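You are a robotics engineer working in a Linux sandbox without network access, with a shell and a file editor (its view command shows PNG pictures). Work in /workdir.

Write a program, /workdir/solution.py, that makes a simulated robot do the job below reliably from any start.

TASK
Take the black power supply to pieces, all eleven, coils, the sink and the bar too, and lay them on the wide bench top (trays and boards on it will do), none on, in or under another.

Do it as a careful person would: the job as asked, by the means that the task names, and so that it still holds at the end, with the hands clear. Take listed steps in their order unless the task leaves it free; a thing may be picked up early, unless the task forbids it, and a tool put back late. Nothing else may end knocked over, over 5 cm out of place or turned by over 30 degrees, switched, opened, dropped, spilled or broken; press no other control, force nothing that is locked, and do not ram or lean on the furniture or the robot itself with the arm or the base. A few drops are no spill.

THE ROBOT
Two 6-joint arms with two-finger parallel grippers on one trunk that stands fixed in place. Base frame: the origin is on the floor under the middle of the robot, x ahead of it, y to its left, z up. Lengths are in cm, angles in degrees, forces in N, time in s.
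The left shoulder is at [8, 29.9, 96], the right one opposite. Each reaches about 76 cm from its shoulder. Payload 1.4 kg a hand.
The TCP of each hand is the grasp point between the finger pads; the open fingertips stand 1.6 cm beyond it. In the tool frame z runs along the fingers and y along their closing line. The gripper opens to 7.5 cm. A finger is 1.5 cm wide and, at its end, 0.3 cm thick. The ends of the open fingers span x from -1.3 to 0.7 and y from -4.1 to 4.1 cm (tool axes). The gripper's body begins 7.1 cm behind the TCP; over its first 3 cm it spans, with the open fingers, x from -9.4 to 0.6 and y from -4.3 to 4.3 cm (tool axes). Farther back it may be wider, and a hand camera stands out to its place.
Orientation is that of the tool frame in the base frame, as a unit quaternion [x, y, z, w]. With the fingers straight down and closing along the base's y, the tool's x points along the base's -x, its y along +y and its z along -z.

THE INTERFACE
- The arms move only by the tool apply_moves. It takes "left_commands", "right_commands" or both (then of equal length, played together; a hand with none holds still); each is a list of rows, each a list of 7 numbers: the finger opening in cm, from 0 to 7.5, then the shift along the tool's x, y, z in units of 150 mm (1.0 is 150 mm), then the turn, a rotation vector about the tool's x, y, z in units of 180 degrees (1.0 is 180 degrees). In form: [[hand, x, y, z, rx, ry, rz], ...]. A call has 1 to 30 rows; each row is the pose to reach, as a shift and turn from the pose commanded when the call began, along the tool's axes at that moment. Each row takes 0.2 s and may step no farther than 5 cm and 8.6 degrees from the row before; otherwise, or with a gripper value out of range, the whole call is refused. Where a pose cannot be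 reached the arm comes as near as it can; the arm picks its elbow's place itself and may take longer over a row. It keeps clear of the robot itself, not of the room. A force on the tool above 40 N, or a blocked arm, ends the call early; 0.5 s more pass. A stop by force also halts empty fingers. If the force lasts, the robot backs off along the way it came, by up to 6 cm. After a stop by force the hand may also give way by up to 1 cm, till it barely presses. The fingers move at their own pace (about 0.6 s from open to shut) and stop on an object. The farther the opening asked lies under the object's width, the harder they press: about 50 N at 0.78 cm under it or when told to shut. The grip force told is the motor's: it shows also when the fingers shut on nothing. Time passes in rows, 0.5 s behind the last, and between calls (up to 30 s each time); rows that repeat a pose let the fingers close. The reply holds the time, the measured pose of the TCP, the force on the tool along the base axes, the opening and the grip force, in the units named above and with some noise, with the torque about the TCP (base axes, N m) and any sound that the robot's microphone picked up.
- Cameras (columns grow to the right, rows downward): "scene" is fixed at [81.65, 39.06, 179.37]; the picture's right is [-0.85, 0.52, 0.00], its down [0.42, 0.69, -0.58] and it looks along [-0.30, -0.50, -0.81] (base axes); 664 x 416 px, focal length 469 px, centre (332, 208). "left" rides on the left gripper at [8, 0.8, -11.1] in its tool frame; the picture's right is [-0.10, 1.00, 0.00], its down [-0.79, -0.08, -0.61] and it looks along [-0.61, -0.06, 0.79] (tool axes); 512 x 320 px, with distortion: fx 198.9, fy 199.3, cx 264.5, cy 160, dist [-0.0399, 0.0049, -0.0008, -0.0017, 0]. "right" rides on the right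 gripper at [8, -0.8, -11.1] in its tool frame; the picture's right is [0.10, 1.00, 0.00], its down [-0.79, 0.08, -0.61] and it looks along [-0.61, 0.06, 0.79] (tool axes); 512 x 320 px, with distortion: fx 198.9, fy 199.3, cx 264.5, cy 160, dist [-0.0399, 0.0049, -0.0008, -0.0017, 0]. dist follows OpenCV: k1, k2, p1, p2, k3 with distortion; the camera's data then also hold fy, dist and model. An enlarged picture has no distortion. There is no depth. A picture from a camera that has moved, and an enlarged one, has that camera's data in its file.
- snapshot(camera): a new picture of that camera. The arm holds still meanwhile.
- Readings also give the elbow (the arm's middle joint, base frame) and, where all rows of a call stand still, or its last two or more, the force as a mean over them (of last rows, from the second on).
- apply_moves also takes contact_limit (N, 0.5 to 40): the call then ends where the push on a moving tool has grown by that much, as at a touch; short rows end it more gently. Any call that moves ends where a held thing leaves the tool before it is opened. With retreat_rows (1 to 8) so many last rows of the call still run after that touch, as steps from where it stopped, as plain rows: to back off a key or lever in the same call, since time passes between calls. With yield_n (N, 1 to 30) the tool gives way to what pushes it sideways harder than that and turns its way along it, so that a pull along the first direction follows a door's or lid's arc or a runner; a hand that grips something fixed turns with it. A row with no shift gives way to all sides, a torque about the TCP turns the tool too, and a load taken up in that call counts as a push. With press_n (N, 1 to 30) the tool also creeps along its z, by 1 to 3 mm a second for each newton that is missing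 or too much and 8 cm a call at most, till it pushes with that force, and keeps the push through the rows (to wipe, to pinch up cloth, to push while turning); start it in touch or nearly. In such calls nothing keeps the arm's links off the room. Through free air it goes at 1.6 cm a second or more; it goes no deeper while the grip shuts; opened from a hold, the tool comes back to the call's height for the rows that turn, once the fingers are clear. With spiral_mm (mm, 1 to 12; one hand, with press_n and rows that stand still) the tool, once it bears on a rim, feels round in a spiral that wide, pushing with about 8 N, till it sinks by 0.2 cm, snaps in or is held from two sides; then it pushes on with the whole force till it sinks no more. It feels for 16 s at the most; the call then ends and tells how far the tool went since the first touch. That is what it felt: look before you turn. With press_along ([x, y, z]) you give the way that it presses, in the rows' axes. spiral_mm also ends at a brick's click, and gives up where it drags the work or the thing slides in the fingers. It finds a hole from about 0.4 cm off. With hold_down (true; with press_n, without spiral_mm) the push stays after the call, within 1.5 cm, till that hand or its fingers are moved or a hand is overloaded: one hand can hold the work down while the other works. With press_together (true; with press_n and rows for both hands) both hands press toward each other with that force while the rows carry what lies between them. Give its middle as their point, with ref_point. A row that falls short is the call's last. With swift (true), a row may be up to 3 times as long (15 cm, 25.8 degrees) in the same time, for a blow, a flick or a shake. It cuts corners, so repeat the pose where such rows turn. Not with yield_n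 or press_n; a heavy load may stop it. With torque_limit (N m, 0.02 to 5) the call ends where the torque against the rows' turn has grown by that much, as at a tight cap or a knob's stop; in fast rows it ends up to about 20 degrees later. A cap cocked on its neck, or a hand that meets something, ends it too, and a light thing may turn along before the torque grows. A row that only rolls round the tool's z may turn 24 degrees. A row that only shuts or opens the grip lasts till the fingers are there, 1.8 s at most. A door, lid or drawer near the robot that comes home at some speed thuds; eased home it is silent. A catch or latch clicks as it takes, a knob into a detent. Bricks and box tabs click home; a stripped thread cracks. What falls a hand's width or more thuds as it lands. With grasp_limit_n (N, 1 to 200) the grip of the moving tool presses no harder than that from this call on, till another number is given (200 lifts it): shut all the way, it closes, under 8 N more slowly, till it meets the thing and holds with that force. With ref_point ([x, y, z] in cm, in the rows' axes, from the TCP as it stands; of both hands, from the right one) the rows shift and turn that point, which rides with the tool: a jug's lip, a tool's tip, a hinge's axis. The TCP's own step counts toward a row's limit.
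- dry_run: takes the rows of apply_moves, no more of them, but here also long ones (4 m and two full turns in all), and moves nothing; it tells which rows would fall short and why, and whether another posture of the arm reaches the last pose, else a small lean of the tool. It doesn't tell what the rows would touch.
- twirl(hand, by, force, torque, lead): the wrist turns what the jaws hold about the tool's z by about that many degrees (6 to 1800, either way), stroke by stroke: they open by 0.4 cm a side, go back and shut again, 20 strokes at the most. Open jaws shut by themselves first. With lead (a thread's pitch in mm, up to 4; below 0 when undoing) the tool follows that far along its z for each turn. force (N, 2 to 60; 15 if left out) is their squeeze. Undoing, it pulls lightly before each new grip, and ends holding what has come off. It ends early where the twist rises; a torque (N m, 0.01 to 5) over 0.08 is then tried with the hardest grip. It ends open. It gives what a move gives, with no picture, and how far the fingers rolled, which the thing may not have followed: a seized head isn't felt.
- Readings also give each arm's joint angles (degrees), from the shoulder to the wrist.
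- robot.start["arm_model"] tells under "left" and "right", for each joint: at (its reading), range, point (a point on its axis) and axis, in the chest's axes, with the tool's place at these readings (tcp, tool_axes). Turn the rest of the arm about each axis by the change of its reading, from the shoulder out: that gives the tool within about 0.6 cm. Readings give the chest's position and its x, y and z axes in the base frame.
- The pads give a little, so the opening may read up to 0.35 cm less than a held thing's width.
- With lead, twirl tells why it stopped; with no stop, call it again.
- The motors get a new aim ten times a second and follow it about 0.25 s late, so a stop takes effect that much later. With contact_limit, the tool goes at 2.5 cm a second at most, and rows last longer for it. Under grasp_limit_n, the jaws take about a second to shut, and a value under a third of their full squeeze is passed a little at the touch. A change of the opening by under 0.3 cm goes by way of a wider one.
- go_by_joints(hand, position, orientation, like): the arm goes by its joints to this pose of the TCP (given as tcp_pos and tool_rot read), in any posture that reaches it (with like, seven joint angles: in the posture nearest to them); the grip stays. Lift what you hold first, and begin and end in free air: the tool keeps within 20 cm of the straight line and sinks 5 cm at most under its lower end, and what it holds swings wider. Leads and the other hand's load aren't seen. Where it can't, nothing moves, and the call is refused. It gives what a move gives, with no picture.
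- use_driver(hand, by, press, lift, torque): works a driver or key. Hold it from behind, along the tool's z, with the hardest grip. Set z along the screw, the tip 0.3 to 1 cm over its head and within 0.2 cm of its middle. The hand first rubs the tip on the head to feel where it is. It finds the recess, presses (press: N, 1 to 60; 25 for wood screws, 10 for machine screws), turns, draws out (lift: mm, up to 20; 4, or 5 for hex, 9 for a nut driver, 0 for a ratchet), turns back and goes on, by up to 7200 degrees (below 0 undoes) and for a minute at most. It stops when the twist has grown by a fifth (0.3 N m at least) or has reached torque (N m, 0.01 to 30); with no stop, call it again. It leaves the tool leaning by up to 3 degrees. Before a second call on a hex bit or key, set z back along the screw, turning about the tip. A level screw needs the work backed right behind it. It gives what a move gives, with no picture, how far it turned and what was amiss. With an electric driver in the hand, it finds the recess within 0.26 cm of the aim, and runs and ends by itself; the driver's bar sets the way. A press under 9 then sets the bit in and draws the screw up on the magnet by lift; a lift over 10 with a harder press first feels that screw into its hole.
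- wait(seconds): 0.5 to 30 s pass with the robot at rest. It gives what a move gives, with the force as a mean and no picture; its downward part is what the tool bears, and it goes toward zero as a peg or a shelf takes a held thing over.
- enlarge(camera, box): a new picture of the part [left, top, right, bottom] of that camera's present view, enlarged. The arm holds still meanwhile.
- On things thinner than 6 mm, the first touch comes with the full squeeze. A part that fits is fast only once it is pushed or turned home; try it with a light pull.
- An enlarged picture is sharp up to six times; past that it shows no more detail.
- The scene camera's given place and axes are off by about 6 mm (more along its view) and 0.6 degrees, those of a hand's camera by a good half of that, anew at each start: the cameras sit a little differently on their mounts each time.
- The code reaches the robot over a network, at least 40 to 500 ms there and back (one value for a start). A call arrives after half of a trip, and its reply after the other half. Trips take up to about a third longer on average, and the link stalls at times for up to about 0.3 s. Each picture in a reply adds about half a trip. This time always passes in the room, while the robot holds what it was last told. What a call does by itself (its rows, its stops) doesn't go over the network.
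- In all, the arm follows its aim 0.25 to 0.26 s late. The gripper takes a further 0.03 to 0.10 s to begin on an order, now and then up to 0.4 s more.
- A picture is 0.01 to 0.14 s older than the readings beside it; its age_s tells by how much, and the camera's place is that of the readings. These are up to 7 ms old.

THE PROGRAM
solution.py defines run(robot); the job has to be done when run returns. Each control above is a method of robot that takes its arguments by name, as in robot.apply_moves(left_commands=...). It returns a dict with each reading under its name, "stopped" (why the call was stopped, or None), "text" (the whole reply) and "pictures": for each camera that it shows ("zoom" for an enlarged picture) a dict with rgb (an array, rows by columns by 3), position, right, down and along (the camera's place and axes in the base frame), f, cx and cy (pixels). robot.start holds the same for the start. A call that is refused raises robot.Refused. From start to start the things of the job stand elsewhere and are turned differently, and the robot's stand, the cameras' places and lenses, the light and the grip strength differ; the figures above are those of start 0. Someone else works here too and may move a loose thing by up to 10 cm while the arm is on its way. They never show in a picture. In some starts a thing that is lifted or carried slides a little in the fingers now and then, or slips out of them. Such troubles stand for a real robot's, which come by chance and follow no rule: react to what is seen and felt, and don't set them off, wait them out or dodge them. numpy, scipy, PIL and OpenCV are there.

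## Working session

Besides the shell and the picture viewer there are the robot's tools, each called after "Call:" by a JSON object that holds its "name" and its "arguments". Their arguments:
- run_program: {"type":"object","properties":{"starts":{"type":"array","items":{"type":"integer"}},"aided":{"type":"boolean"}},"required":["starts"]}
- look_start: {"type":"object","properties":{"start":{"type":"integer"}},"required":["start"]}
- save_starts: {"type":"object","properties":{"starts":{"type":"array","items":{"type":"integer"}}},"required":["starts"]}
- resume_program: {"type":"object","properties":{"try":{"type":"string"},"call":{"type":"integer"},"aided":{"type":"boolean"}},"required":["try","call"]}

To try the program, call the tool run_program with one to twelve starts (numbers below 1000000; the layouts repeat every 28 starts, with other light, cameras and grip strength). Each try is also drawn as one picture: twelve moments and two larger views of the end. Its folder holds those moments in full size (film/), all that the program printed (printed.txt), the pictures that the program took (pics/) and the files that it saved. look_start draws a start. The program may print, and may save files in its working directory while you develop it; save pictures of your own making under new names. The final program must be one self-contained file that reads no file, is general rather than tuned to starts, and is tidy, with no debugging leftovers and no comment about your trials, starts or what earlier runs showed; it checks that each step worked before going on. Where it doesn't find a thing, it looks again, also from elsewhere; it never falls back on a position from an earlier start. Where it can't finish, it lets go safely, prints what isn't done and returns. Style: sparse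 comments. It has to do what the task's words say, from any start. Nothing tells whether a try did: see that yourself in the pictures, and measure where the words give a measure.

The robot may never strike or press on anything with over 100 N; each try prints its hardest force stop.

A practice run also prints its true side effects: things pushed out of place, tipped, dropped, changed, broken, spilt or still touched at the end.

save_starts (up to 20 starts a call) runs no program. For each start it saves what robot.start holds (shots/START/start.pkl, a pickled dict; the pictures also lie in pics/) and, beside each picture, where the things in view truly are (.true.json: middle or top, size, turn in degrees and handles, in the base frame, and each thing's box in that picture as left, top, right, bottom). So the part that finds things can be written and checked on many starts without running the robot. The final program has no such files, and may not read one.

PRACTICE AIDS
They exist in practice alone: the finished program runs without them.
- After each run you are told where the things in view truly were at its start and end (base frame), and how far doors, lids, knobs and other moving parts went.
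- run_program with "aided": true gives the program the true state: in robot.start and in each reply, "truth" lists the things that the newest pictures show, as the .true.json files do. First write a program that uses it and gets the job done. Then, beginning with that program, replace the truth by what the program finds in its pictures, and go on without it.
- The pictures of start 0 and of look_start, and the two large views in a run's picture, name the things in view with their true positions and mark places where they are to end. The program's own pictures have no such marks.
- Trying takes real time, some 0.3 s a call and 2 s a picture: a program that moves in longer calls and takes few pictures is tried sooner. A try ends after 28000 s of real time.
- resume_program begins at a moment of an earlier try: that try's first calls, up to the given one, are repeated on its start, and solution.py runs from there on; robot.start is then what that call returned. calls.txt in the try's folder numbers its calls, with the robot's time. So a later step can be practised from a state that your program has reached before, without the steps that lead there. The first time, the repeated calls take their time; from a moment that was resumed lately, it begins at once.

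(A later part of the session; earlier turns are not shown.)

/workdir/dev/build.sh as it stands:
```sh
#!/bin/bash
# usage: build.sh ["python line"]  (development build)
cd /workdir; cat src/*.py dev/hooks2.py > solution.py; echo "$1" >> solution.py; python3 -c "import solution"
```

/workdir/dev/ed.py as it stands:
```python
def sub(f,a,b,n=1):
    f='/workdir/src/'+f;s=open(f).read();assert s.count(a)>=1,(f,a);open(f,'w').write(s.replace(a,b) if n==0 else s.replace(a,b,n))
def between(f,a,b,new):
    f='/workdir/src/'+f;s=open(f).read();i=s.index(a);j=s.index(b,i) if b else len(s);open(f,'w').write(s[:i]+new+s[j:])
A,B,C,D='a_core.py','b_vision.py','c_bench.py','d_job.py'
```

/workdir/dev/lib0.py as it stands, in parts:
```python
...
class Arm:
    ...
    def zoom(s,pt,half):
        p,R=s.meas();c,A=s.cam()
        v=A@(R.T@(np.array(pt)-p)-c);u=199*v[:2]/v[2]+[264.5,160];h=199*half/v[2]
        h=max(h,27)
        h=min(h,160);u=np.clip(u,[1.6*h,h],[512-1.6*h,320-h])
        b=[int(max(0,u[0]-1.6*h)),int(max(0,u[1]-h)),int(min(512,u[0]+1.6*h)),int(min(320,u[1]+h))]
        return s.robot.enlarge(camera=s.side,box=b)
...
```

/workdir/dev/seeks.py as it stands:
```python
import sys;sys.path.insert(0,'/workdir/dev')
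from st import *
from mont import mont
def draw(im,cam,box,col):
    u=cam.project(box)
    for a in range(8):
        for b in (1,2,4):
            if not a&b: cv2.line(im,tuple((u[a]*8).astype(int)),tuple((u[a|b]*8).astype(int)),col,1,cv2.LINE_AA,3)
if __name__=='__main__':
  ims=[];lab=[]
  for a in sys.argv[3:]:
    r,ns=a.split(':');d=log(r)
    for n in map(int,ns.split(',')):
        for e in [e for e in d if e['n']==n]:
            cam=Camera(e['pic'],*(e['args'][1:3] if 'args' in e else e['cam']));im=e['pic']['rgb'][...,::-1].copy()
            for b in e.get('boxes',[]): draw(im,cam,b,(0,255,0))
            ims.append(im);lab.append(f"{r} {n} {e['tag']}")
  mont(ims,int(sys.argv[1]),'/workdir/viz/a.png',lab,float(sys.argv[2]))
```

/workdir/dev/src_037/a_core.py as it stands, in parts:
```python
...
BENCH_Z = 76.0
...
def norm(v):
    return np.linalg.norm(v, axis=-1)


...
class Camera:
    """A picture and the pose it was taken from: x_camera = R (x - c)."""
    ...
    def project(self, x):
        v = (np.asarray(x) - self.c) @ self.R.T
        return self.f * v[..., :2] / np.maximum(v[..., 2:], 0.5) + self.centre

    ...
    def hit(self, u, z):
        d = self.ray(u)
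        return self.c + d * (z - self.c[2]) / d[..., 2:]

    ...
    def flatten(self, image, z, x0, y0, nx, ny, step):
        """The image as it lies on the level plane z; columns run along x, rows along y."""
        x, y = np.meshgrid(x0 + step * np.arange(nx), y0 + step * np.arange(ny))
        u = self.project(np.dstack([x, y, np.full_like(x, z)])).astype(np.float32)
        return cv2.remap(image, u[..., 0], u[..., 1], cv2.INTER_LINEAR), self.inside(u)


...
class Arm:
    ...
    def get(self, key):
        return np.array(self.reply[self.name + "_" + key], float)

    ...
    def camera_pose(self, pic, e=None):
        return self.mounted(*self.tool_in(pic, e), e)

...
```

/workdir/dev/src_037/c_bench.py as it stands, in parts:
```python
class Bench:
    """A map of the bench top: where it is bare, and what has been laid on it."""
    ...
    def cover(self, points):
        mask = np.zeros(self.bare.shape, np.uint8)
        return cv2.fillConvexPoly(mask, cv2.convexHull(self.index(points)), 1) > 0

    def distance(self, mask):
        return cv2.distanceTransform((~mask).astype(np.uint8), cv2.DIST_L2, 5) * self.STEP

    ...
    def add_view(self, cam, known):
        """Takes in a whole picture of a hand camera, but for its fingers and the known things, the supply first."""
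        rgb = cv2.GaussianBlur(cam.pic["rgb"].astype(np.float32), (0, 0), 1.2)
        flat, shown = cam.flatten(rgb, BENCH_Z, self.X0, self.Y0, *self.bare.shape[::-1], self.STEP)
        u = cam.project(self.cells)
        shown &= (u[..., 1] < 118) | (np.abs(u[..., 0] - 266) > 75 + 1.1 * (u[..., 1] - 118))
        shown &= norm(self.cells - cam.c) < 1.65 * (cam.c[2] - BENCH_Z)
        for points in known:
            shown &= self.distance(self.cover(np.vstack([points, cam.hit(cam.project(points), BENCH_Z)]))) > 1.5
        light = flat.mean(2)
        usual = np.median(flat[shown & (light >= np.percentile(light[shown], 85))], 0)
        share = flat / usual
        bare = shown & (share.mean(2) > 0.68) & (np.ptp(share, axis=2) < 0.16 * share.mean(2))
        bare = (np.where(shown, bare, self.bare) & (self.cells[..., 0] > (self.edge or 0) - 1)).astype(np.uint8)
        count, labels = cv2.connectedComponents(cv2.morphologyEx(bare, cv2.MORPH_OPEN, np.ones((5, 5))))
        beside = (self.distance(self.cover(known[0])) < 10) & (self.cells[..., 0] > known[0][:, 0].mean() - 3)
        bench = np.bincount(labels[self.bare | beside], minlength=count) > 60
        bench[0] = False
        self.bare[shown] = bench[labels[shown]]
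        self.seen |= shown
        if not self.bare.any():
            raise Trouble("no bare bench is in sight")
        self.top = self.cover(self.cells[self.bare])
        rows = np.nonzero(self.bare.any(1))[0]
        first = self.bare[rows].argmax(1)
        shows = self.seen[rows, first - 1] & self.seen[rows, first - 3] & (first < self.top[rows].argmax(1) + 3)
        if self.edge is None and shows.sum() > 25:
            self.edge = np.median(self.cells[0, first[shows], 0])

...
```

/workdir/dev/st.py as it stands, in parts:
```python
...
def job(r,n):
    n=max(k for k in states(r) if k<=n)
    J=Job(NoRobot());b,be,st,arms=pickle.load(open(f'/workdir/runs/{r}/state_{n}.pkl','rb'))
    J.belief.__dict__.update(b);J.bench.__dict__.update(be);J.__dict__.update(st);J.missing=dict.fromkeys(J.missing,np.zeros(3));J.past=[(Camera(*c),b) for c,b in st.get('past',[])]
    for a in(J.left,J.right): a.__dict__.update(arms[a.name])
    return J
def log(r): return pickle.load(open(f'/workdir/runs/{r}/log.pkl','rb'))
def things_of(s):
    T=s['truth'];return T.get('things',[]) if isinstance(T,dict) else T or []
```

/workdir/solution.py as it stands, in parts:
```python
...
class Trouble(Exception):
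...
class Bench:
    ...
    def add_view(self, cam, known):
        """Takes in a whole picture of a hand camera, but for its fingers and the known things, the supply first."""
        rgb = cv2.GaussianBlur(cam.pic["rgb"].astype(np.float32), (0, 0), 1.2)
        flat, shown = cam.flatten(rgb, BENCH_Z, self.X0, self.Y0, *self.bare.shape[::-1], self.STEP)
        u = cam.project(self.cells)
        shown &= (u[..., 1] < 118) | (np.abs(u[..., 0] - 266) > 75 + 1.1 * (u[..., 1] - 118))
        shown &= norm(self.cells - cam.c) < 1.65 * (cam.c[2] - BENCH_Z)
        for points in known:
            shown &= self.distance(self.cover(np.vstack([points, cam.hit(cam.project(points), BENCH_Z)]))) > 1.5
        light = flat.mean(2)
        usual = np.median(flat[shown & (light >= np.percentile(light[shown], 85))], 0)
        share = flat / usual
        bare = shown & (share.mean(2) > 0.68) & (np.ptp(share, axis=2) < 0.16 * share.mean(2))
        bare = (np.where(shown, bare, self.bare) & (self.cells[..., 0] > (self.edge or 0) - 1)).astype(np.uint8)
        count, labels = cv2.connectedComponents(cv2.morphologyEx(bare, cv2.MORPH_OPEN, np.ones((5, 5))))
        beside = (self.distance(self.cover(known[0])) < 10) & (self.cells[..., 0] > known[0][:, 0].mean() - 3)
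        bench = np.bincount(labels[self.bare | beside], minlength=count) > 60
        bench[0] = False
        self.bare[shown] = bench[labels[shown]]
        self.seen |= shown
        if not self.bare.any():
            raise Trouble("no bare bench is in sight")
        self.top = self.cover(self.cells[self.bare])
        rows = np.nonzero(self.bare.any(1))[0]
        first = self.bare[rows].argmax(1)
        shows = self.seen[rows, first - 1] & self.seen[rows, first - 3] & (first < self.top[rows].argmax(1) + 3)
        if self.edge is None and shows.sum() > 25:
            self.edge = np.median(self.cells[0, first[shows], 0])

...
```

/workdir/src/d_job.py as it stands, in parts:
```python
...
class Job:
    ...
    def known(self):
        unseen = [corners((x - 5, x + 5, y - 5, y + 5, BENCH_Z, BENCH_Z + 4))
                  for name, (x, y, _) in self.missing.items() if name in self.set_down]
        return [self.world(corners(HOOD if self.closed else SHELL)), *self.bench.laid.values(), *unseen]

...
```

```bash
cd /workdir && cat dev/st.py dev/hooks2.py; ls runs/050_start330 runs/050_start330/pics | head -50; head -40 runs/050_start330/printed.txt
```

```text
import sys,pickle,glob,re
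sys.path[:0]=['/workdir','/workdir/dev']
from solution import *
import solution as S
class NoRobot:
    start=dict(left_tcp_pos=[30,30,99],right_tcp_pos=[30,-30,99],left_tool_rot=[0,1,0,0],right_tool_rot=[0,1,0,0])
def states(r): return sorted(int(re.findall(r'(\d+)\.pkl',f)[0]) for f in glob.glob(f'/workdir/runs/{r}/state_*.pkl'))
def job(r,n):
    n=max(k for k in states(r) if k<=n)
    J=Job(NoRobot());b,be,st,arms=pickle.load(open(f'/workdir/runs/{r}/state_{n}.pkl','rb'))
    J.belief.__dict__.update(b);J.bench.__dict__.update(be);J.__dict__.update(st);J.missing=dict.fromkeys(J.missing,np.zeros(3));J.past=[(Camera(*c),b) for c,b in st.get('past',[])]
    for a in(J.left,J.right): a.__dict__.update(arms[a.name])
    return J
def log(r): return pickle.load(open(f'/workdir/runs/{r}/log.pkl','rb'))
def things_of(s):
    T=s['truth'];return T.get('things',[]) if isinstance(T,dict) else T or []


# ---- development hooks ----
import pickle, traceback, time
T0=time.time();LIMIT=2400
np.set_printoptions(precision=2, suppress=True, linewidth=220)
LOG = []; SPY = [None]
def note(*a): print('[%d %.0f]' % (SPY[0].n, SPY[0].t), *a, *(['wall %d'%(time.time()-T0)] if a[0] in('=====','end') else []))
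def keep(a, pic, tag, **kw):
    LOG.append(dict(side=a.name, tag=tag, pic=pic, x=a.belief.x.copy(), P=a.belief.P.copy(), tip=a.tip_seen.copy(), cam=a.camera_pose(pic), n=SPY[0].n, truth=SPY[0].last, **kw))
class Spy:
    def __init__(self, robot):
        self.r=robot;self.start=robot.start;self.Refused=robot.Refused;self.n=0;self.t=0;self.last=robot.start.get('truth')
    def __getattr__(self, k):
        f=getattr(self.r,k)
        def g(**kw):
            self.n+=1
            if time.time()-T0>LIMIT: note('TROUBLE time');raise KeyboardInterrupt
            r=f(**kw);self.t=r.get('time',self.t);self.last=r.get('truth')
            if k not in('enlarge','snapshot'):
                for l in r['text'].split('\n'):
                    if l and not l.startswith(('left_', 'right_', 'time', 'chest', 'left joints', 'right joints','stops so far')): note('>>', l[:200])
            return r
        return g
_run=run;_step=Job.step;_back=Job.back_off
def snap(job,name):
    st={k:v for k,v in job.__dict__.items() if k not in('left','right')}
    st['past']=[((c.pic,c.R,c.c),b) for c,b in job.past]
    arms={a.name:{k:v for k,v in a.__dict__.items() if k not in('robot','belief','reply','other')} for a in(job.left,job.right)}
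    pickle.dump((st['belief'].__dict__,st['bench'].__dict__,{k:v for k,v in st.items() if k not in('belief','bench')},arms),open('state_%d.pkl'%SPY[0].n,'wb'))
def step(self):
    name='prepare' if self.work_pose is None else 'recover' if self.astray else self.todo[0]
    note('=====',name,self.belief.x[42:],list(self.astray) or '');snap(self,name)
    if name==STOP or STOP=='main' and name!='recover' and SPY[0].n>1 and not DR: raise KeyboardInterrupt
    try: _step(self)
    except Trouble as e:
        note('TROUBLE',e,[f.name+':%d'%f.lineno for f in traceback.extract_tb(e.__traceback__)[1:]],'w',self.left.width,self.right.width);snap(self,name)
        if HALT and any(h in str(e) for h in HALT): raise KeyboardInterrupt
        raise
    except Exception: note('Error',traceback.format_exc()[-700:]);raise
Job.step=step
STOP=None;HALT=();RESUME=None
_init=Job.__init__
def init(self,robot):
    if RESUME: robot.start=robot.wait(seconds=.5)
    _init(self,robot)
    if RESUME:
        import glob,os
        f=RESUME
        if isinstance(f,list):
            import re
            miss=lambda f:abs(robot.start['time']-float(re.search(r'\[%s (\d+)\] ====='%re.search(r'(\d+).pkl',f[0])[1],open(os.path.dirname(f[0])+'/printed.txt').read())[1]))
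            f,d=min(f,key=miss);DR.update(d);note('RESUME',f,d)
        b,be,st,arms=pickle.load(open(f,'rb'));st['missing']=dict(st['missing']);st.pop('tried',0)
        self.belief.__dict__.update(b);self.bench.__dict__.update(be);self.__dict__.update(st);self.past=[(Camera(*c),b) for c,b in st.get('past',[])]
        for a in(self.left,self.right): a.__dict__.update(arms[a.name])
Job.__init__=init
def run(robot):
    global T0;T0=time.time();SPY[0]=robot=Spy(robot)
    try: _run(robot)
    except KeyboardInterrupt: pass
    except Exception: print('Error',traceback.format_exc()[-900:])
    finally: pickle.dump(LOG, open('log.pkl', 'wb'))
    note('end');print(' '*2100)
WATCH=None
_play=Arm.play
def play(self,ps,Rs,opening=None,**o):
    if not(WATCH and self.opening==0 and opening is None and self.width>.1): return _play(self,ps,Rs,opening,**o)
    for i in range(0,len(ps),5):
        s=_play(self,ps[i:i+5],Rs[i:i+5],None,**o);r=self.reply;T=self.robot.snapshot(camera=self.name).get('truth');T=T.get('things',[]) if isinstance(T,dict) else T
        p,R=self.pose()
        note('w',self.width,p,[(np.array(t['centre'])-p,t['yaw'],t['tilt']) for t in T if WATCH in t['name']])
        if s: return s
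Arm.play=play
DROPS={};DR={};JOB=[None]
_play2=Arm.play
def play2(self,ps,Rs,opening=None,**o):
    name=self.load
    if not(name in DR and self.opening==0 and opening is None and self.width>.1): return _play2(self,ps,Rs,opening,**o)
    L=np.cumsum(norm(np.diff(np.vstack([self.cmd[0],ps]),axis=0)))
    if L[-1]<DR[name]: DR[name]-=L[-1];return _play2(self,ps,Rs,opening,**o)
    k=int(np.argmax(L>=DR.pop(name)))+1
    _play2(self,ps[:k],Rs[:k],None,**o);note('DROP',name,self.pose()[0]);self.grip(self.width+1.3,3);self.grip(0)
    _play2(self,self.cmd[0]+np.outer([.5,1,1.5,2],UP),np.array([self.cmd[1]]*4),None,contact_limit=.5)
    return 'the held thing left the tool'
Arm.play=play2
_init2=Job.__init__
def init2(self,robot):
    T=robot.start.get('truth');T=T.get('things',[]) if isinstance(T,dict) else T or []
    _init2(self,robot);JOB[0]=self
    for t in T:
        if t['name']=='black supply hood': DR.update(DROPS.get(tuple(t['centre'][:2]),{}))
    DR.update(DROPS.get('all',{}))
Job.__init__=init2
_put=Job.put_off
def put(self,name):
    note('TROUBLE put off',name)
    if 'put off' in HALT: raise KeyboardInterrupt
    _put(self,name)
Job.put_off=put
runs/050_start330:
calls.txt
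film
film.png
log.pkl
pics
printed.txt
solution.py
state_0.pkl
state_110.pkl
state_112.pkl
state_126.pkl
state_128.pkl
state_14.pkl
state_142.pkl
state_144.pkl
state_158.pkl
state_16.pkl
state_30.pkl
state_32.pkl
state_46.pkl
state_48.pkl
state_62.pkl
state_64.pkl
state_78.pkl
state_80.pkl
state_94.pkl
state_96.pkl

runs/050_start330/pics:
000_left.json
000_left.png
000_right.json
000_right.png
000_scene.json
000_scene.png
002_zoom.json
002_zoom.png
005_zoom.json
005_zoom.png
007_zoom.json
007_zoom.png
010_zoom.json
010_zoom.png
012_zoom.json
012_zoom.png
014_zoom.json
014_zoom.png
017_zoom.json
017_zoom.png
[0 0] ===== prepare [0. 0. 0.]  wall 0
[6 9] sight l score 0.80 share 0.80 surprise 1.4 [ 4.6  -7.43  0.22]
[8 12] sight l score 0.83 share 0.84 surprise 0.7 [0.28 0.07 0.08]
[10 14] sight l score 0.90 share 0.81 surprise 1.0 [-0.01  0.06  0.05]
[12 17] sight l score 0.94 share 0.81 surprise 0.1 [-0.03  0.03  0.01]
[14 20] TROUBLE no bare bench is in sight ['step:2007', 'prepare:1294', 'survey:1281', 'add_view:773'] w 7.47 7.5
far screw: no bare bench is in sight
[16 24] ===== prepare [  51.25   10.45 -100.3 ]  wall 26
[22 31] sight l score 0.90 share 0.82 surprise 0.4 [ 4.65 -6.39  0.02]
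[24 34] sight l score 0.84 share 0.84 surprise 0.7 [0.05 0.06 0.03]
[26 36] sight l score 0.92 share 0.81 surprise 3.0 [-0.12  0.04 -0.01]
[28 38] sight l score 0.93 share 0.81 surprise 0.3 [-0.    0.04 -0.02]
[30 42] TROUBLE no bare bench is in sight ['step:2007', 'prepare:1294', 'survey:1281', 'add_view:773'] w 7.47 7.5
far screw: no bare bench is in sight
[32 46] ===== prepare [  51.22   10.42 -100.37]  wall 50
[38 53] sight l score 0.91 share 0.82 surprise 0.4 [ 4.71 -6.39 -0.02]
[40 56] sight l score 0.85 share 0.83 surprise 1.1 [0.06 0.06 0.05]
[42 58] sight l score 0.91 share 0.81 surprise 3.8 [-0.13  0.03 -0.  ]
[44 60] sight l score 0.93 share 0.81 surprise 0.3 [ 0.01  0.03 -0.  ]
[46 63] TROUBLE no bare bench is in sight ['step:2007', 'prepare:1294', 'survey:1281', 'add_view:773'] w 7.47 7.5
far screw: no bare bench is in sight
[48 67] ===== prepare [  51.19   10.45 -100.39]  wall 72
[54 75] sight l score 0.90 share 0.82 surprise 0.4 [ 4.67 -6.34  0.01]
[56 77] sight l score 0.84 share 0.82 surprise 0.8 [0.03 0.05 0.04]
[58 80] sight l score 0.92 share 0.81 surprise 3.2 [-0.12  0.05 -0.03]
[60 82] sight l score 0.93 share 0.81 surprise 0.3 [ 0.03  0.02 -0.01]
[62 85] TROUBLE no bare bench is in sight ['step:2007', 'prepare:1294', 'survey:1281', 'add_view:773'] w 7.47 7.5
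far screw: no bare bench is in sight
[64 89] ===== prepare [  51.2    10.45 -100.43]  wall 96
[70 96] sight l score 0.91 share 0.82 surprise 0.4 [ 4.7  -6.36 -0.01]
[72 99] sight l score 0.84 share 0.82 surprise 1.4 [-0.05  0.08  0.08]
[74 102] sight l score 0.90 share 0.81 surprise 1.8 [-0.03 -0.01 -0.05]
[76 104] sight l score 0.93 share 0.81 surprise 0.6 [ 0.02  0.04 -0.04]
[78 107] TROUBLE no bare bench is in sight ['step:2007', 'prepare:1294', 'survey:1281', 'add_view:773'] w 7.47 7.5
far screw: no bare bench is in sight
[80 111] ===== prepare [  51.15   10.4  -100.39]  wall 121
[86 118] sight l score 0.89 share 0.82 surprise 0.5 [ 4.63 -6.32  0.02]
[88 121] sight l score 0.85 share 0.83 surprise 0.8 [0.06 0.06 0.02]
[90 123] sight l score 0.92 share 0.81 surprise 2.6 [-0.13  0.02 -0.02]
[92 126] sight l score 0.93 share 0.81 surprise 1.3 [ 0.08 -0.04 -0.  ]
```

View /workdir/runs/050_start330/pics/017_zoom.png

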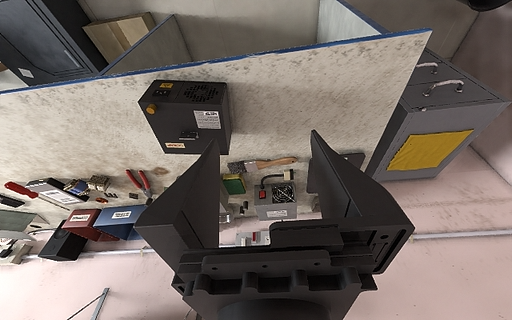

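```bash
cd /workdir && cat > dev/t330.py <<'E'
from st import *
import json
from PIL import Image
J=job('050_start330',14)
import glob
for f in sorted(glob.glob('/workdir/runs/050_start330/pics/*zoom.json'))[:8]:
    m=json.load(open(f)); print(f[-14:],Image.open(f[:-4]+'png').size)
f='/workdir/runs/050_start330/pics/017_zoom'
m=json.load(open(f+'.json'));print(m)
E
cd dev && python3 t330.py
```

```text
/002_zoom.json (512, 320)
/005_zoom.json (512, 320)
/007_zoom.json (512, 320)
/010_zoom.json (512, 320)
/012_zoom.json (512, 320)
/014_zoom.json (512, 320)
/017_zoom.json (512, 320)
/022_zoom.json (512, 320)
{'position': [28.13, 29.07, 113.69], 'right': [0.1349, 0.9906, 0.0215], 'down': [0.5805, -0.0966, 0.8084], 'along': [0.803, -0.0966, -0.5882], 'f': 184.4, 'cx': 262.5, 'cy': 159.3, 'age_s': 0.034}
```

View /workdir/runs/050_start330/pics/014_zoom.png

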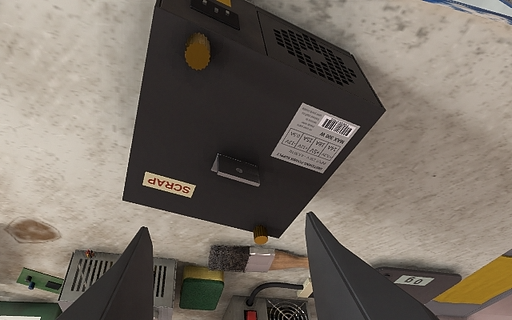

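```bash
cd /workdir && head -30 runs/050_start330/calls.txt | cut -c1-150; cat runs/050_start330/pics/014_zoom.json
```

```text
1 2.5 s apply_moves
2 2.9 s enlarge
3 5.6 s apply_moves
4 5.9 s enlarge
5 8.8 s apply_moves
6 9.2 s enlarge
7 11.8 s apply_moves
8 12.1 s enlarge
9 14.2 s apply_moves
10 14.5 s enlarge
11 16.6 s apply_moves
12 16.9 s enlarge
13 19.6 s apply_moves
14 19.9 s enlarge
15 22.1 s apply_moves
16 23.9 s apply_moves
17 25.7 s apply_moves
18 26.0 s enlarge
19 28.0 s apply_moves
20 28.4 s enlarge
21 31.1 s apply_moves
22 31.5 s enlarge
23 33.9 s apply_moves
24 34.2 s enlarge
25 36.2 s apply_moves
26 36.5 s enlarge
27 38.5 s apply_moves
28 38.9 s enlarge
29 41.5 s apply_moves
30 41.8 s enlarge
{"position": [37.69, 5.83, 103.63], "right": [-0.1876, 0.9819, -0.0234], "down": [0.5043, 0.1168, 0.8555], "along": [0.8429, 0.1487, -0.5172], "f": 309.4, "cx": 224.6, "cy": 261.7, "age_s": 0.022}
```

```bash
cd /workdir && cat > dev/t330.py <<'E'
from st import *
import json
from PIL import Image
J=job('050_start330',14)
f='/workdir/runs/050_start330/pics/017_zoom'
m=json.load(open(f+'.json'));m['rgb']=np.array(Image.open(f+'.png').convert('RGB'))
cam=Camera(m,*J.left.camera_pose(m));self=Bench();known=J.known()
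rgb = cv2.GaussianBlur(cam.pic["rgb"].astype(np.float32), (0, 0), 1.2)
flat, shown = cam.flatten(rgb, BENCH_Z, self.X0, self.Y0, *self.bare.shape[::-1], self.STEP)
u = cam.project(self.cells)
shown &= (u[..., 1] < 118) | (np.abs(u[..., 0] - 266) > 75 + 1.1 * (u[..., 1] - 118))
shown &= norm(self.cells - cam.c) < 1.65 * (cam.c[2] - BENCH_Z)
for points in known:
    shown &= self.distance(self.cover(np.vstack([points, cam.hit(cam.project(points), BENCH_Z)]))) > 1.5
light = flat.mean(2)
top=shown & (light >= np.percentile(light[shown], 85))
usual = np.median(flat[top], 0)
print(usual)
share = flat / usual
bare = shown & (share.mean(2) > 0.68) & (np.ptp(share, axis=2) < 0.16 * share.mean(2))
beside = (self.distance(self.cover(known[0])) < 10) & (self.cells[..., 0] > known[0][:, 0].mean() - 3)
print((bare&beside).sum(), (shown&beside).sum(), np.median(flat[shown&beside],0))
a=flat*shown[...,None];b=a.copy();b[top]=[255,0,0];c=a.copy();c[bare]=[0,200,0];c[beside&bare]=[0,0,255]
Image.fromarray(np.hstack([a,b,c]).astype(np.uint8)).resize((170*3*3,320*3),0).save('/workdir/viz/a.png')
E
cd dev && python3 t330.py
```

```text
[190.38 180.92 169.5 ]
56 249 [126.32 113.74 102.65]
```

View /workdir/viz/a.png

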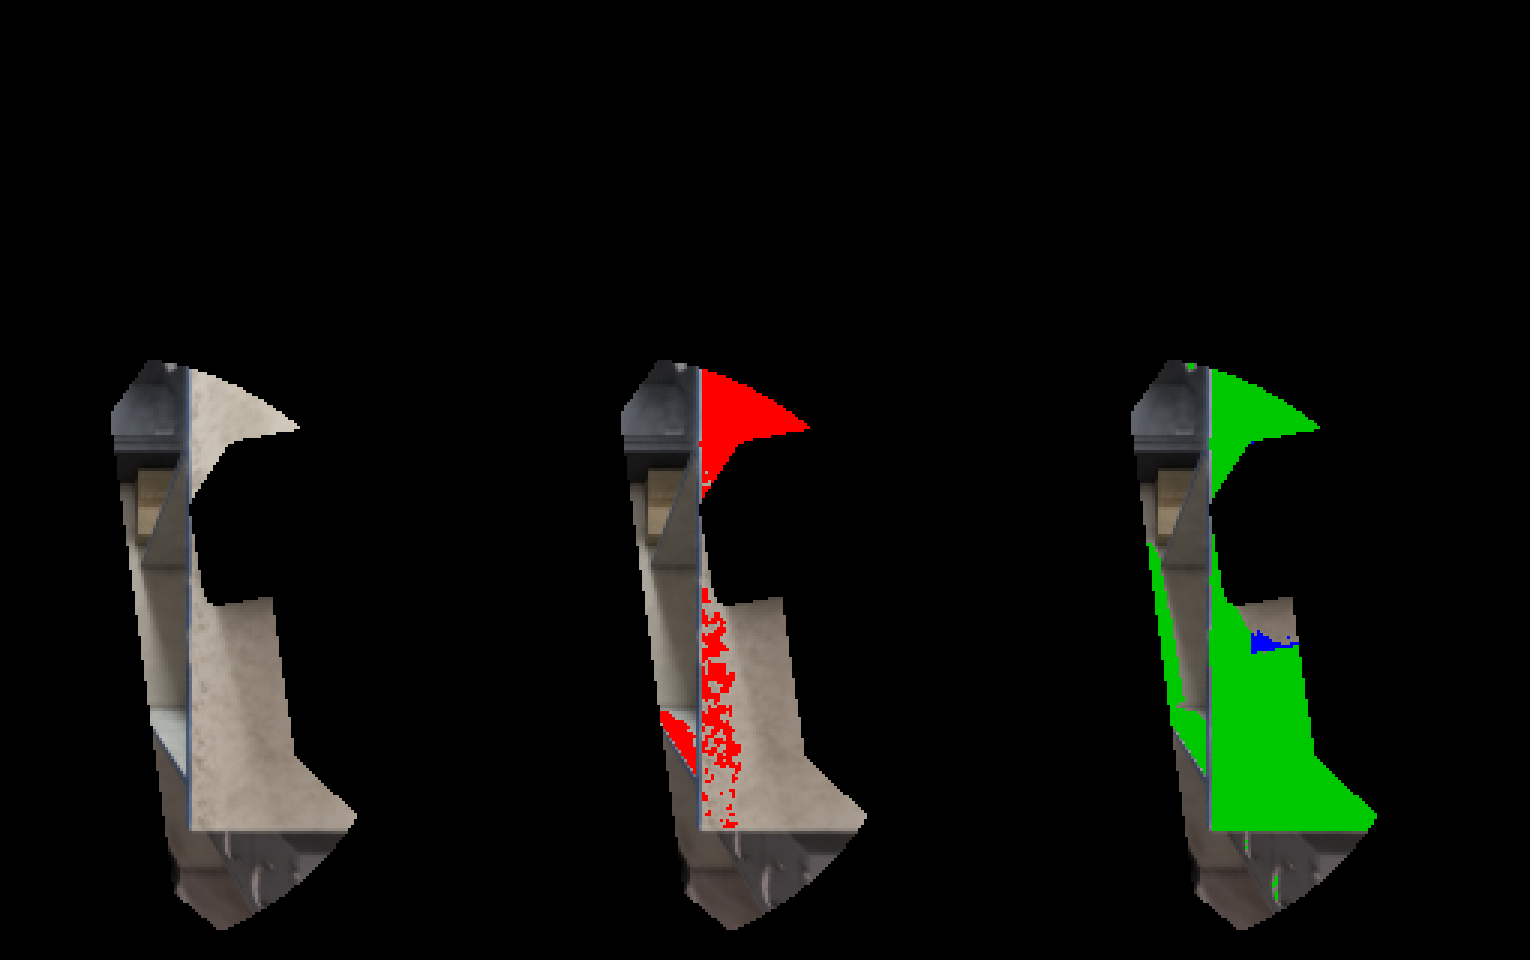

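```bash
cd /workdir && cat > /tmp/e.py <<'E'
import sys;sys.path.insert(0,'/workdir/dev')
from ed import *
sub(C,"""(self.distance(self.cover(known[0])) < 10) &""","""(self.distance(self.cover(known[0])) < 14) &""")
sub(C,"""            raise Trouble("no bare bench is in sight")
""","""            return
""")
E
python3 /tmp/e.py; cp solution.py dev/sol_050.py; dev/build.sh ""; cat > dev/tmap.py <<'E'
from st import *
import sol_050 as O,os
for d in sorted(glob.glob('/workdir/runs/0[345]*'))[-70:]:
    if not os.path.exists(d+'/log.pkl') or not os.path.exists(d+'/state_0.pkl'): continue
    L=[s for s in log(d.split('/')[-1]) if s['tag']=='survey'][:4]
    if not L or L[0]['n']>40: continue
    a,b=Bench(),O.Bench()
    for s in L:
        a.add_view(Camera(s['pic'],*s['cam']),s['known']);b.add_view(O.Camera(s['pic'],*s['cam']),s['known'])
    print(d[-12:],a.edge,b.edge,a.bare.sum(),a.bare.sum()-b.bare.sum(),end=' | ')
E
cd dev; timeout 300 python3 tmap.py
```

```text
034_start217 37.0 37.0 7846 74 | 034_start218 42.0 42.0 5795 83 | 034_start219 28.0 28.0 7392 0 | 034_start220 33.5 33.5 6251 0 | 034_start221 37.0 37.0 6343 0 | 034_start222 22.0 22.0 9384 101 | 034_start223 27.0 27.0 8311 0 | 035_start224 33.0 33.0 7836 0 | 035_start225 26.0 26.0 7521 0 | 035_start226 27.5 27.5 8116 0 | 035_start227 29.0 29.0 8292 0 | 035_start228 22.0 22.0 9051 0 | 035_start229 28.5 28.5 7033 214 | 035_start230 27.5 27.5 7746 0 | 035_start231 24.5 24.5 8636 0 | 035_start232 37.0 37.0 7955 101 | 035_start233 38.0 38.0 8715 0 | 035_start234 29.0 29.0 7483 0 | 035_start235 27.0 27.0 9467 0 | 036_start236 32.5 32.5 8522 0 | 036_start237 33.5 33.5 6172 0 | 036_start238 35.5 35.5 7220 0 | 036_start239 38.0 38.0 6467 0 | 036_start240 27.5 27.5 7517 0 | 036_start241 38.5 38.5 6577 732 | 036_start242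 43.5 43.5 7264 13 | 036_start243 29.0 29.0 8289 0 | 036_start244 39.5 39.5 6213 0 | 036_start245 37.5 37.5 7669 106 | 036_start246 41.5 41.5 5426 91 | 036_start247 28.0 28.0 7459 0 | 040_start217 37.0 37.0 7884 76 | 040_start232 37.0 37.0 8072 161 | 040_start246 41.5 42.0 5657 90 | 040_start302 42.0 42.0 5849 96 | 050_start312 22.0 22.0 8901 2 | 050_start313 28.5 28.5 7102 226 | 050_start314 27.5 27.5 7712 0 | 050_start315 24.0 24.0 8348 65 | 050_start316 36.5 36.5 7151 107 | 050_start317 38.0 38.0 8923 0 | 050_start319 27.0 27.0 9390 0 | 050_start320 34.0 34.0 8631 0 | 050_start326 43.5 43.5 7126 0 | 050_start329 37.5 37.5 7849 100 | 050_start333 37.0 37.0 6380 0 | 
```

```bash
cd /workdir && head -60 runs/050_start320/printed.txt | cut -c1-170; cat dev/fits.py dev/tips.py
```

```text
[0 0] ===== prepare [0. 0. 0.]  wall 0
[6 8] sight l score 0.90 share 0.68 surprise 2.8 [-11.33   7.72   0.85]
[8 11] sight l score 0.92 share 0.86 surprise 6.6 [0.56 0.31 0.19]
[10 13] sight l score 0.91 share 0.80 surprise 27.5 [ 0.26 -0.54  0.01]
[12 16] sight l score 0.93 share 0.92 surprise 57.6 [ 0.53 -0.58 -0.12]
[16 22] area 684.0 2.58
[16 22] edge 34.0 work [  44.3   -1.  -100. ] [ 7.89  5.4  10.39  2.9   1.4   2.2 ]
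[16 22] ===== far screw [ 49.82  18.19 -31.73]  wall 24
[18 25] sight l score 0.92 share 0.80 surprise 17.5 [-0.45  0.43  0.06]
[18 25] slide left ((0, 0, 10.0), 0, 20) [ -5.79 -18.89 -68.96]
[20 27] sight l score 0.86 share 0.78 surprise 30.1 [-0.43  0.43 -0.22]
[27 36] TROUBLE the grip missed ['step:2012', 'unscrew:1585', 'arrange:1385', 'close_on:1337'] w 1.55 7.55
far screw: the grip missed
[32 44] ===== far screw [ 50.19  17.33 -30.51]  wall 49
[34 47] sight l score 0.92 share 0.81 surprise 0.7 [0.1  0.03 0.07]
[34 47] slide left ((0, 0, 10.0), 0, 20) [ -5.84 -18.34 -69.51]
[36 49] sight l score 0.87 share 0.82 surprise 8.7 [-0.12  0.17 -0.19]
[43 58] TROUBLE the grip missed ['step:2012', 'unscrew:1585', 'arrange:1385', 'close_on:1337'] w 1.54 7.55
far screw: the grip missed
[48 65] ===== far screw [ 50.01  17.17 -30.57]  wall 74
[50 68] sight l score 0.92 share 0.79 surprise 0.9 [0.06 0.03 0.1 ]
[50 68] slide left ((0, 0, 10.0), 0, 20) [ -5.69 -18.2  -69.46]
[52 70] sight l score 0.87 share 0.82 surprise 8.4 [-0.09  0.16 -0.19]
[64 91] sight l score 0.88 share 0.84 surprise 2.2 [ 0.75 -0.95 -0.04]
[66 94] strokes 35 -94.5567281042932 35.44327189570681
[68 98] sight l score 0.19 share 0.80 surprise 12.6 [ 0.16  0.03 -0.39]
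[116 168] rise 1.1 0.731386753235185
[117 169] rise 0.9 -0.050007186040161855
[125 181] rise 1.1 0.6149957188524269
[126 182] rise 0.9 0.14868685625579303
[134 194] rise 1.1 1.533821160320386
[135 195] rise 0.9 1.1620839208254239
[136 197] lay far screw [41.  50.  78.4] turn [ 0.  0. 60.]
[137 203] >> stopped in row 25 (left hand): the held thing left the tool; the commanded pose is now the measured one
[137 203] TROUBLE it slipped ['step:2012', 'unscrew:1612', 'lay:1516', 'check_hold:1341'] w 0.03 7.55
far screw: it slipped
[140 209] miss left True 0.26 0.4
[141 210] renewed False [ 0.16 -0.03 -0.05]
[142 211] miss right True 0.13 0.3
[143 212] renewed False [-0.01 -0.02 -0.13]
[143 212] ===== recover [ 45.16  -0.28 -99.04] ['far screw'] wall 334
[150 221] seek far screw left [41.55 47.1  79.  ] 13 0.83 [44.08 42.77 77.3 ] [0.51 0.03 0.86]
[156 232] seek far screw left [42.75 31.31 79.  ] 13 0.66 [44.61 43.22 76.72] [-0.1  -0.03 -0.99]
[162 244] seek far screw left [43.96 15.51 79.  ] 13 -0.26 [42.41  4.48 83.  ] [ 0.06 -0.05 -1.  ]
[164 251] sight l score 0.68 share 0.81 surprise 192.4 [-0.96 -1.02 -0.39]
[167 254] sight l score 0.94 share 0.82 surprise 152.3 [ 2.17 -0.92 -0.04]
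[170 257] sight l score 0.94 share 0.82 surprise 28.3 [-0.61 -0.2   0.12]
[171 257] seek far screw left [45.16 -0.28 79.  ] 13 -0.16 [38.68 -3.33 78.25] [ 0.03 -0.02  1.  ]
[177 271] seek far screw left [44.08 42.77 77.3 ] 4 0.83 [44.08 42.92 76.94] [ 0.07 -0.08  0.99]
[178 276] ===== near screw [  45.93    0.16 -102.52]  wall 421
[180 279] sight l score 0.92 share 0.84 surprise 6.3 [-0.28  0.04  0.04]
[182 282] strokes 15 -150.6783588297673 64.32164117023271
[184 285] sight l score 0.85 share 0.73 surprise 4.8 [-0.17  0.12  0.06]
[214 334] rise 1.1 0.48313306197350414
[215 335] rise 0.9 0.263115650566931
[223 349] rise 1.1 0.4805060440511113
[224 350] rise 0.9 0.08074037085877706
[232 364] rise 1.1 0.9181887088042373
[233 365] rise 0.9 0.7364438870549321
[234 366] lay near screw [49.   52.   78.55] turn [ 0.  0. 70.]
import sys,time,os;sys.path.insert(0,'/workdir/dev')
from seeks import *
from multiprocessing import Pool
KEY={'coils':'coil','second coil':'coil','board':'circuit','far screw':'brass','near screw':'brass','bar':'core'}
def cases(prefixes,inside=True):
    out=[]
    for p in prefixes:
      for dd in sorted(glob.glob(f'/workdir/runs/{p}*')):
        r=os.path.basename(dd);d=log(r);seen=set()
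        for n in sorted({e['n'] for e in d if e['tag']=='seek'}):
            es=[e for e in d if e['n']==n and e['tag']=='seek'];name,_,_,solids,centre,reach=es[0]['args']
            if name=='hood': continue
            ch=[t for e in d[::-1] if e['n']<=n for t in things_of(e) if 'chassis' in t['name']][0];off=np.r_[es[0]['x'][42:44]-ch['centre'][:2],0]
            T={tuple(t['centre']):t for e in d if n-9<=e['n']<=n for t in things_of(e) if KEY.get(name,name) in t['name'] and ('core' not in t['name'] or (max(t['size'])<4.5)==(name=='bar'))}
            T=[t for t in T.values() if norm((np.array(t['centre'])+off-centre)[:2])<reach]
            if not T: continue
            ins=min(norm(np.array(t['centre'][:2])-ch['centre'][:2]) for t in T)<10
            k=(name,reach,tuple(tuple(np.round(t['centre'])) for t in T))
            if not job(r,n-1).missing and ins==inside and sum(q==k for q in [o[4] for o in out if o[0]==r])<1: out.append((r,n,T,off,k))
    return out
def one(c):
    r,n,T,off,_=c;J=job(r,n-1);d=log(r);es=[e for e in d if e['n']==n and e['tag']=='seek'];J.belief.x=es[0]['x']
    name,_,_,solids,centre,reach=es[0]['args'];others=solids[len(J.solids())-5*('play' not in es[0] and 'board' in J.seated):]
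    cams=[Camera(e['pic'],*e['args'][1:3]) for e in es];play=es[0].get('play',1)
    si=[e for e in d if n-9<e['n']<n and e['tag']=='sight']
    if 'play' not in es[0] and len(si)==3:
        play=.35
        cams=[J.from_supply(c.into(rz(e['x'][44]),np.r_[e['x'][42:44],76])) for c,e in zip(cams,si[1:]+es[:1])]
    if play<1: play=float(os.environ.get('PLAY',play))
    f='/tmp/views/%s_%d.pkl'%(r,n)
    if os.path.exists(f): vs=pickle.load(open(f,'rb'))
    else:
        vs=[J.view(c,name,others) for c in cams];pickle.dump(vs,open(f,'wb'))
    a=(vs,J.solids()+others,centre,reach,play);s,box=search_coils(*a) if name=='coils' and 'second coil' in J.astray and not others else search(BODIES[name],*a)
    t=min(T,key=lambda t:norm(t['centre']+off-box.mean(0)));e=box.mean(0)-t['centre']-off
    z=np.degrees(np.arccos(np.abs(box_axes(box)[0][:,2])));tt=min(t['tilt'],180-t['tilt'])
    te=min(abs(z[k]-tt) for k in {'fan':[0,2],'sink':[1,2],'coils':[1,2],'second coil':[1,2]}.get(name,[2]))
    ims=[]
    for v in vs:
        im=v.cam.pic['rgb'][...,::-1].copy()
        for b in BODIES[name].parts_in(box): draw(im,v.cam,b,(0,255,0))
        u=v.cam.project(box.mean(0)).astype(int);h=int(v.cam.f*(2+BODIES[name].size.max()*.6)/norm(v.cam.c-box.mean(0)))
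        ims.append(cv2.resize(cv2.copyMakeBorder(im,400,400,400,400,0)[u[1]+400-h:u[1]+400+h,u[0]+400-h:u[0]+400+h],(200,200)))
    return '%s:%d %s s%.1f e%.1f t%d/%d'%(r[2:].replace('_start','_'),n,name[:4],s,norm(e),te,tt),s,norm(e),te,np.hstack(ims)
if __name__=='__main__':
    cv2.setNumThreads(1);a=sys.argv[1:];fl=[x for x in a if x[0]=='-'];key='/tmp/views/c_'+'_'.join(x for x in a if x[0]!='-' or x=='-o');C=pickle.load(open(key,'rb')) if os.path.exists(key) else cases([x for x in a if x[0]!='-'],'-o' not in fl);pickle.dump(C,open(key,'wb'))
    C=[c for c in C if (c[0],c[1]) not in(('025_start14',1260),('025_start14',1329))]
    if '-4' in fl: C=[c for c in C if c[4][1]==4]
    with Pool(2) as p: res=p.map(one,C)
    print(' | '.join(r[0] for r in res if '-q' not in fl or r[2]>.8 or r[3]>12 or r[1]<.5))
    s,e,t=np.array([r[1:4] for r in res]).T;print('n',len(s),'score %.2f err %.2f tilt %.1f bad %d'%(s.mean(),np.minimum(e,2).mean(),np.minimum(t,30).mean(),((e>.8)|(t>12)).sum()))
    bad=[r for r in res if '-a' in fl or r[2]>.8 or r[3]>12][:18]
    if bad: mont([r[4] for r in bad],3,'/workdir/viz/a.png',[r[0] for r in bad],1)
import sys;sys.path.insert(0,'dev')
from vis0 import *;from mont import *
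import pickle
np.set_printoptions(precision=2,suppress=True,linewidth=200)
ims=[]
for run in ('006_start1','006_start7','006_start27'):
    D=pickle.load(open(f'runs/{run}/log.pkl','rb'))
    for e in D['log']:
        if e['tag'] in('f7.5',):
            s=e['side'];p=np.array(e['r'][s+'_tcp_pos']);R=Rot.from_quat(e['r'][s+'_tool_rot']).as_matrix()
            c=Cam(e['pic']).into(R,p)
            if run=='006_start1': print(s,c.c,np.round(c.R,4).tolist(),c.f,c.pp)
            im=cv2.resize(e['pic']['rgb'][...,::-1],None,fx=1.3,fy=1.3)
            for y in(-3.75,3.75):
                for x,z in((0,0),(0,1.6),(-.6,1.6),(.7,1.6)):
                    cv2.circle(im,tuple(np.round(c.proj([x,y,z])*1.3).astype(int)),2,(0,0,255) if x==0 else (0,255,0),-1)
            ims.append(im)
mont(ims,3,'viz/a.png')
# bench map in bench coordinates
ims=[]
import json
for s in (1,26,27,20):
    d=pickle.load(open(f'shots/{s}/start.pkl','rb'));t=json.load(open(f'shots/{s}/pics/000_scene.true.json'))['things'][0]['top']
    c=Cam(d['pictures']['scene'])
    im,ok=c.rect(76,t[0]-30,t[1]-75,280,600,0.25);im=np.ascontiguousarray(im[::-1,:,::-1])
    cv2.rectangle(im,(44,52),(44+152,52+496),(0,0,255),1)
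    ims.append(im)
mont(ims,4,'viz/b.png',scale=1.6)
```

```bash
cd /workdir && cat > /tmp/e.py <<'E'
import sys;sys.path.insert(0,'/workdir/dev')
from ed import *
sub(C,"""(self.distance(self.cover(known[0])) < 14) &""","""(self.distance(self.cover(known[0])) < 10) &""")
sub(C,"""        bench = np.bincount(labels[self.bare | beside], minlength=count) > 60
        bench[0] = False
        self.bare[shown] = bench[labels[shown]]
""","""        votes = np.bincount(labels[(self.bare | beside) & (labels > 0)], minlength=count)
        self.bare[shown] = votes[labels[shown]] > min(votes.max() / 2, 60)
""")
E
python3 /tmp/e.py; dev/build.sh ""; cat > dev/t320.py <<'E'
from st import *
np.set_printoptions(precision=2,suppress=True,linewidth=200)
r=sys.argv[1];L=[s for s in log(r) if s['tag']=='sight']
J=job(r,0)
for s in L[:int(sys.argv[2])]:
    T=[t for t in things_of(s) if 'chassis' in t['name'] or 'hood' in t['name']]
    t=[t for t in T if 'chassis' in t['name']] or T
    print(s['n'],s['side'][0],s['x'][42:],(t[0]['centre'][:2],t[0]['yaw']) if t else None,'tip',J.left.cam_axes.T@s['tip']+J.left.cam_at if s['side']=='left' else '', s['pic'].get('age_s'))
    print('     ',s['x'][:15] if s['side']=='left' else s['x'][21:36])
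E
cd dev; python3 t320.py 050_start320 18
```

```text
6 l [ 46.  10. -90.] ([49.9, 18.1], -29.0) tip [ 1.12 -0.43  0.5 ] 0.042
      [0. 0. 0. 0. 0. 0. 0. 0. 0. 0. 0. 0. 0. 0. 0.]
8 l [ 50.67  16.8  -32.77] ([49.9, 18.1], -29.0) tip [ 1.12 -0.43  0.5 ] 0.035
      [ 0.13 -0.1  -0.04  1.56 -0.34 -0.1  -0.06 -0.09  0.53 -0.03 -0.02 -0.03 -0.01 -0.02 -0.01]
10 l [ 49.97  16.85 -31.84] ([49.9, 18.1], -29.0) tip [ 1.12 -0.43  0.5 ] 0.043
      [ 0.16 -0.42 -0.3   2.43 -0.73  0.61 -0.05 -0.09  0.3   0.03 -0.18 -0.04  0.   -0.07  0.08]
12 l [ 50.02  17.42 -32.02] ([49.9, 18.1], -29.0) tip [ 1.12 -0.43  0.5 ] 0.041
      [ 0.17 -0.41 -0.3   2.49 -0.75  0.45 -0.05 -0.09  0.32  0.01 -0.15 -0.04  0.08 -0.06  0.08]
18 l [ 49.82  18.19 -31.73] ([49.9, 18.1], -29.0) tip [ 1.12 -0.43  0.5 ] 0.044
      [ 0.18 -0.39 -0.33  2.45 -0.64  0.67 -0.05 -0.09  0.31  0.1  -0.17 -0.04 -0.04 -0.01  0.08]
20 l [ 50.09  17.89 -31.04] ([49.9, 18.1], -29.0) tip [ 1.12 -0.43  0.5 ] 0.029
      [ 0.1  -0.23  0.21  1.62 -0.71  1.22 -0.05 -0.09  0.73  0.3  -0.14 -0.02 -0.03 -0.09  0.04]
34 l [ 50.19  17.33 -30.51] ([49.9, 18.0], -29.0) tip [ 1.12 -0.43  0.5 ] 0.017
      [ 0.15 -0.15  0.38  1.58 -0.59  1.77 -0.05 -0.09  0.79  0.17 -0.15 -0.04 -0.03  0.05  0.06]
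36 l [ 50.14  17.34 -30.49] ([49.9, 18.0], -29.0) tip [ 1.12 -0.43  0.5 ] 0.027
      [ 0.14 -0.15  0.7   1.26 -0.63  1.83 -0.05 -0.09  0.95  0.2  -0.16 -0.04 -0.02  0.05  0.07]
50 l [ 50.01  17.17 -30.57] ([49.9, 18.0], -29.0) tip [ 1.12 -0.43  0.5 ] 0.037
      [ 0.28 -0.2   1.2   0.98 -0.74  1.93 -0.05 -0.09  1.06  0.3  -0.24 -0.06 -0.05  0.13  0.06]
52 l [ 49.99  17.2  -30.54] ([49.9, 18.0], -29.0) tip [ 1.12 -0.43  0.5 ] 0.034
      [ 0.26 -0.24  1.31  0.91 -0.73  1.94 -0.05 -0.09  1.1   0.3  -0.24 -0.06 -0.05  0.14  0.06]
64 l [ 44.37  -0.79 -99.34] ([45.6, 1.1], -97.0) tip [ 1.12 -0.43  0.5 ] 0.021
      [ 0.41 -0.32  1.6   0.84 -0.82  1.92 -0.05 -0.09  1.1   0.38 -0.32 -0.08 -0.09  0.21  0.05]
68 l [ 45.34  -0.18 -99.22] ([45.6, 1.1], -97.0) tip [ 1.12 -0.43  0.5 ] 0.033
      [ 0.5  -0.22  1.66  0.85 -0.66  1.84 -0.05 -0.09  1.04  0.19 -0.47 -0.1  -0.11  0.21  0.05]
164 l [ 45.16  -0.28 -99.04] ([46.1, 1.4], -101.0) tip [ 1.12 -0.43  0.5 ] 0.039
      [ 0.7  -0.31  1.64  0.99 -0.82  2.29 -0.05 -0.08  1.03  0.43 -0.43 -0.13 -0.06  0.36  0.05]
167 l [  44.49   -1.06 -102.48] ([46.1, 1.4], -101.0) tip [ 1.12 -0.43  0.5 ] 0.023
      [ 0.79 -0.46  1.63  0.79 -0.4   2.23 -0.05 -0.08  0.94  0.31 -0.27 -0.14 -0.26  0.14  0.06]
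170 l [  45.88    0.81 -102.69] ([46.1, 1.4], -101.0) tip [ 1.12 -0.43  0.5 ] 0.023
      [ 0.79 -0.5   1.64  0.75 -0.4   2.29 -0.05 -0.08  0.93  0.33 -0.24 -0.14 -0.28  0.11  0.06]
180 l [  45.93    0.16 -102.52] ([46.1, 1.4], -101.0) tip [ 1.12 -0.43  0.5 ] 0.019
      [ 0.8  -0.4   1.56  0.72 -0.36  2.28 -0.05 -0.08  0.98  0.28 -0.22 -0.14 -0.25  0.11  0.07]
184 l [  45.86    0.02 -102.73] ([46.1, 1.4], -101.0) tip [ 1.12 -0.43  0.5 ] 0.041
      [ 0.79 -0.39  1.54  0.73 -0.32  2.18 -0.05 -0.08  0.97  0.24 -0.23 -0.14 -0.28  0.12  0.06]
243 r [  45.73   -0.03 -102.9 ] ([46.4, 1.0], -98.0) tip  0.028
      [0. 0. 0. 0. 0. 0. 0. 0. 0. 0. 0. 0. 0. 0. 0.]
```

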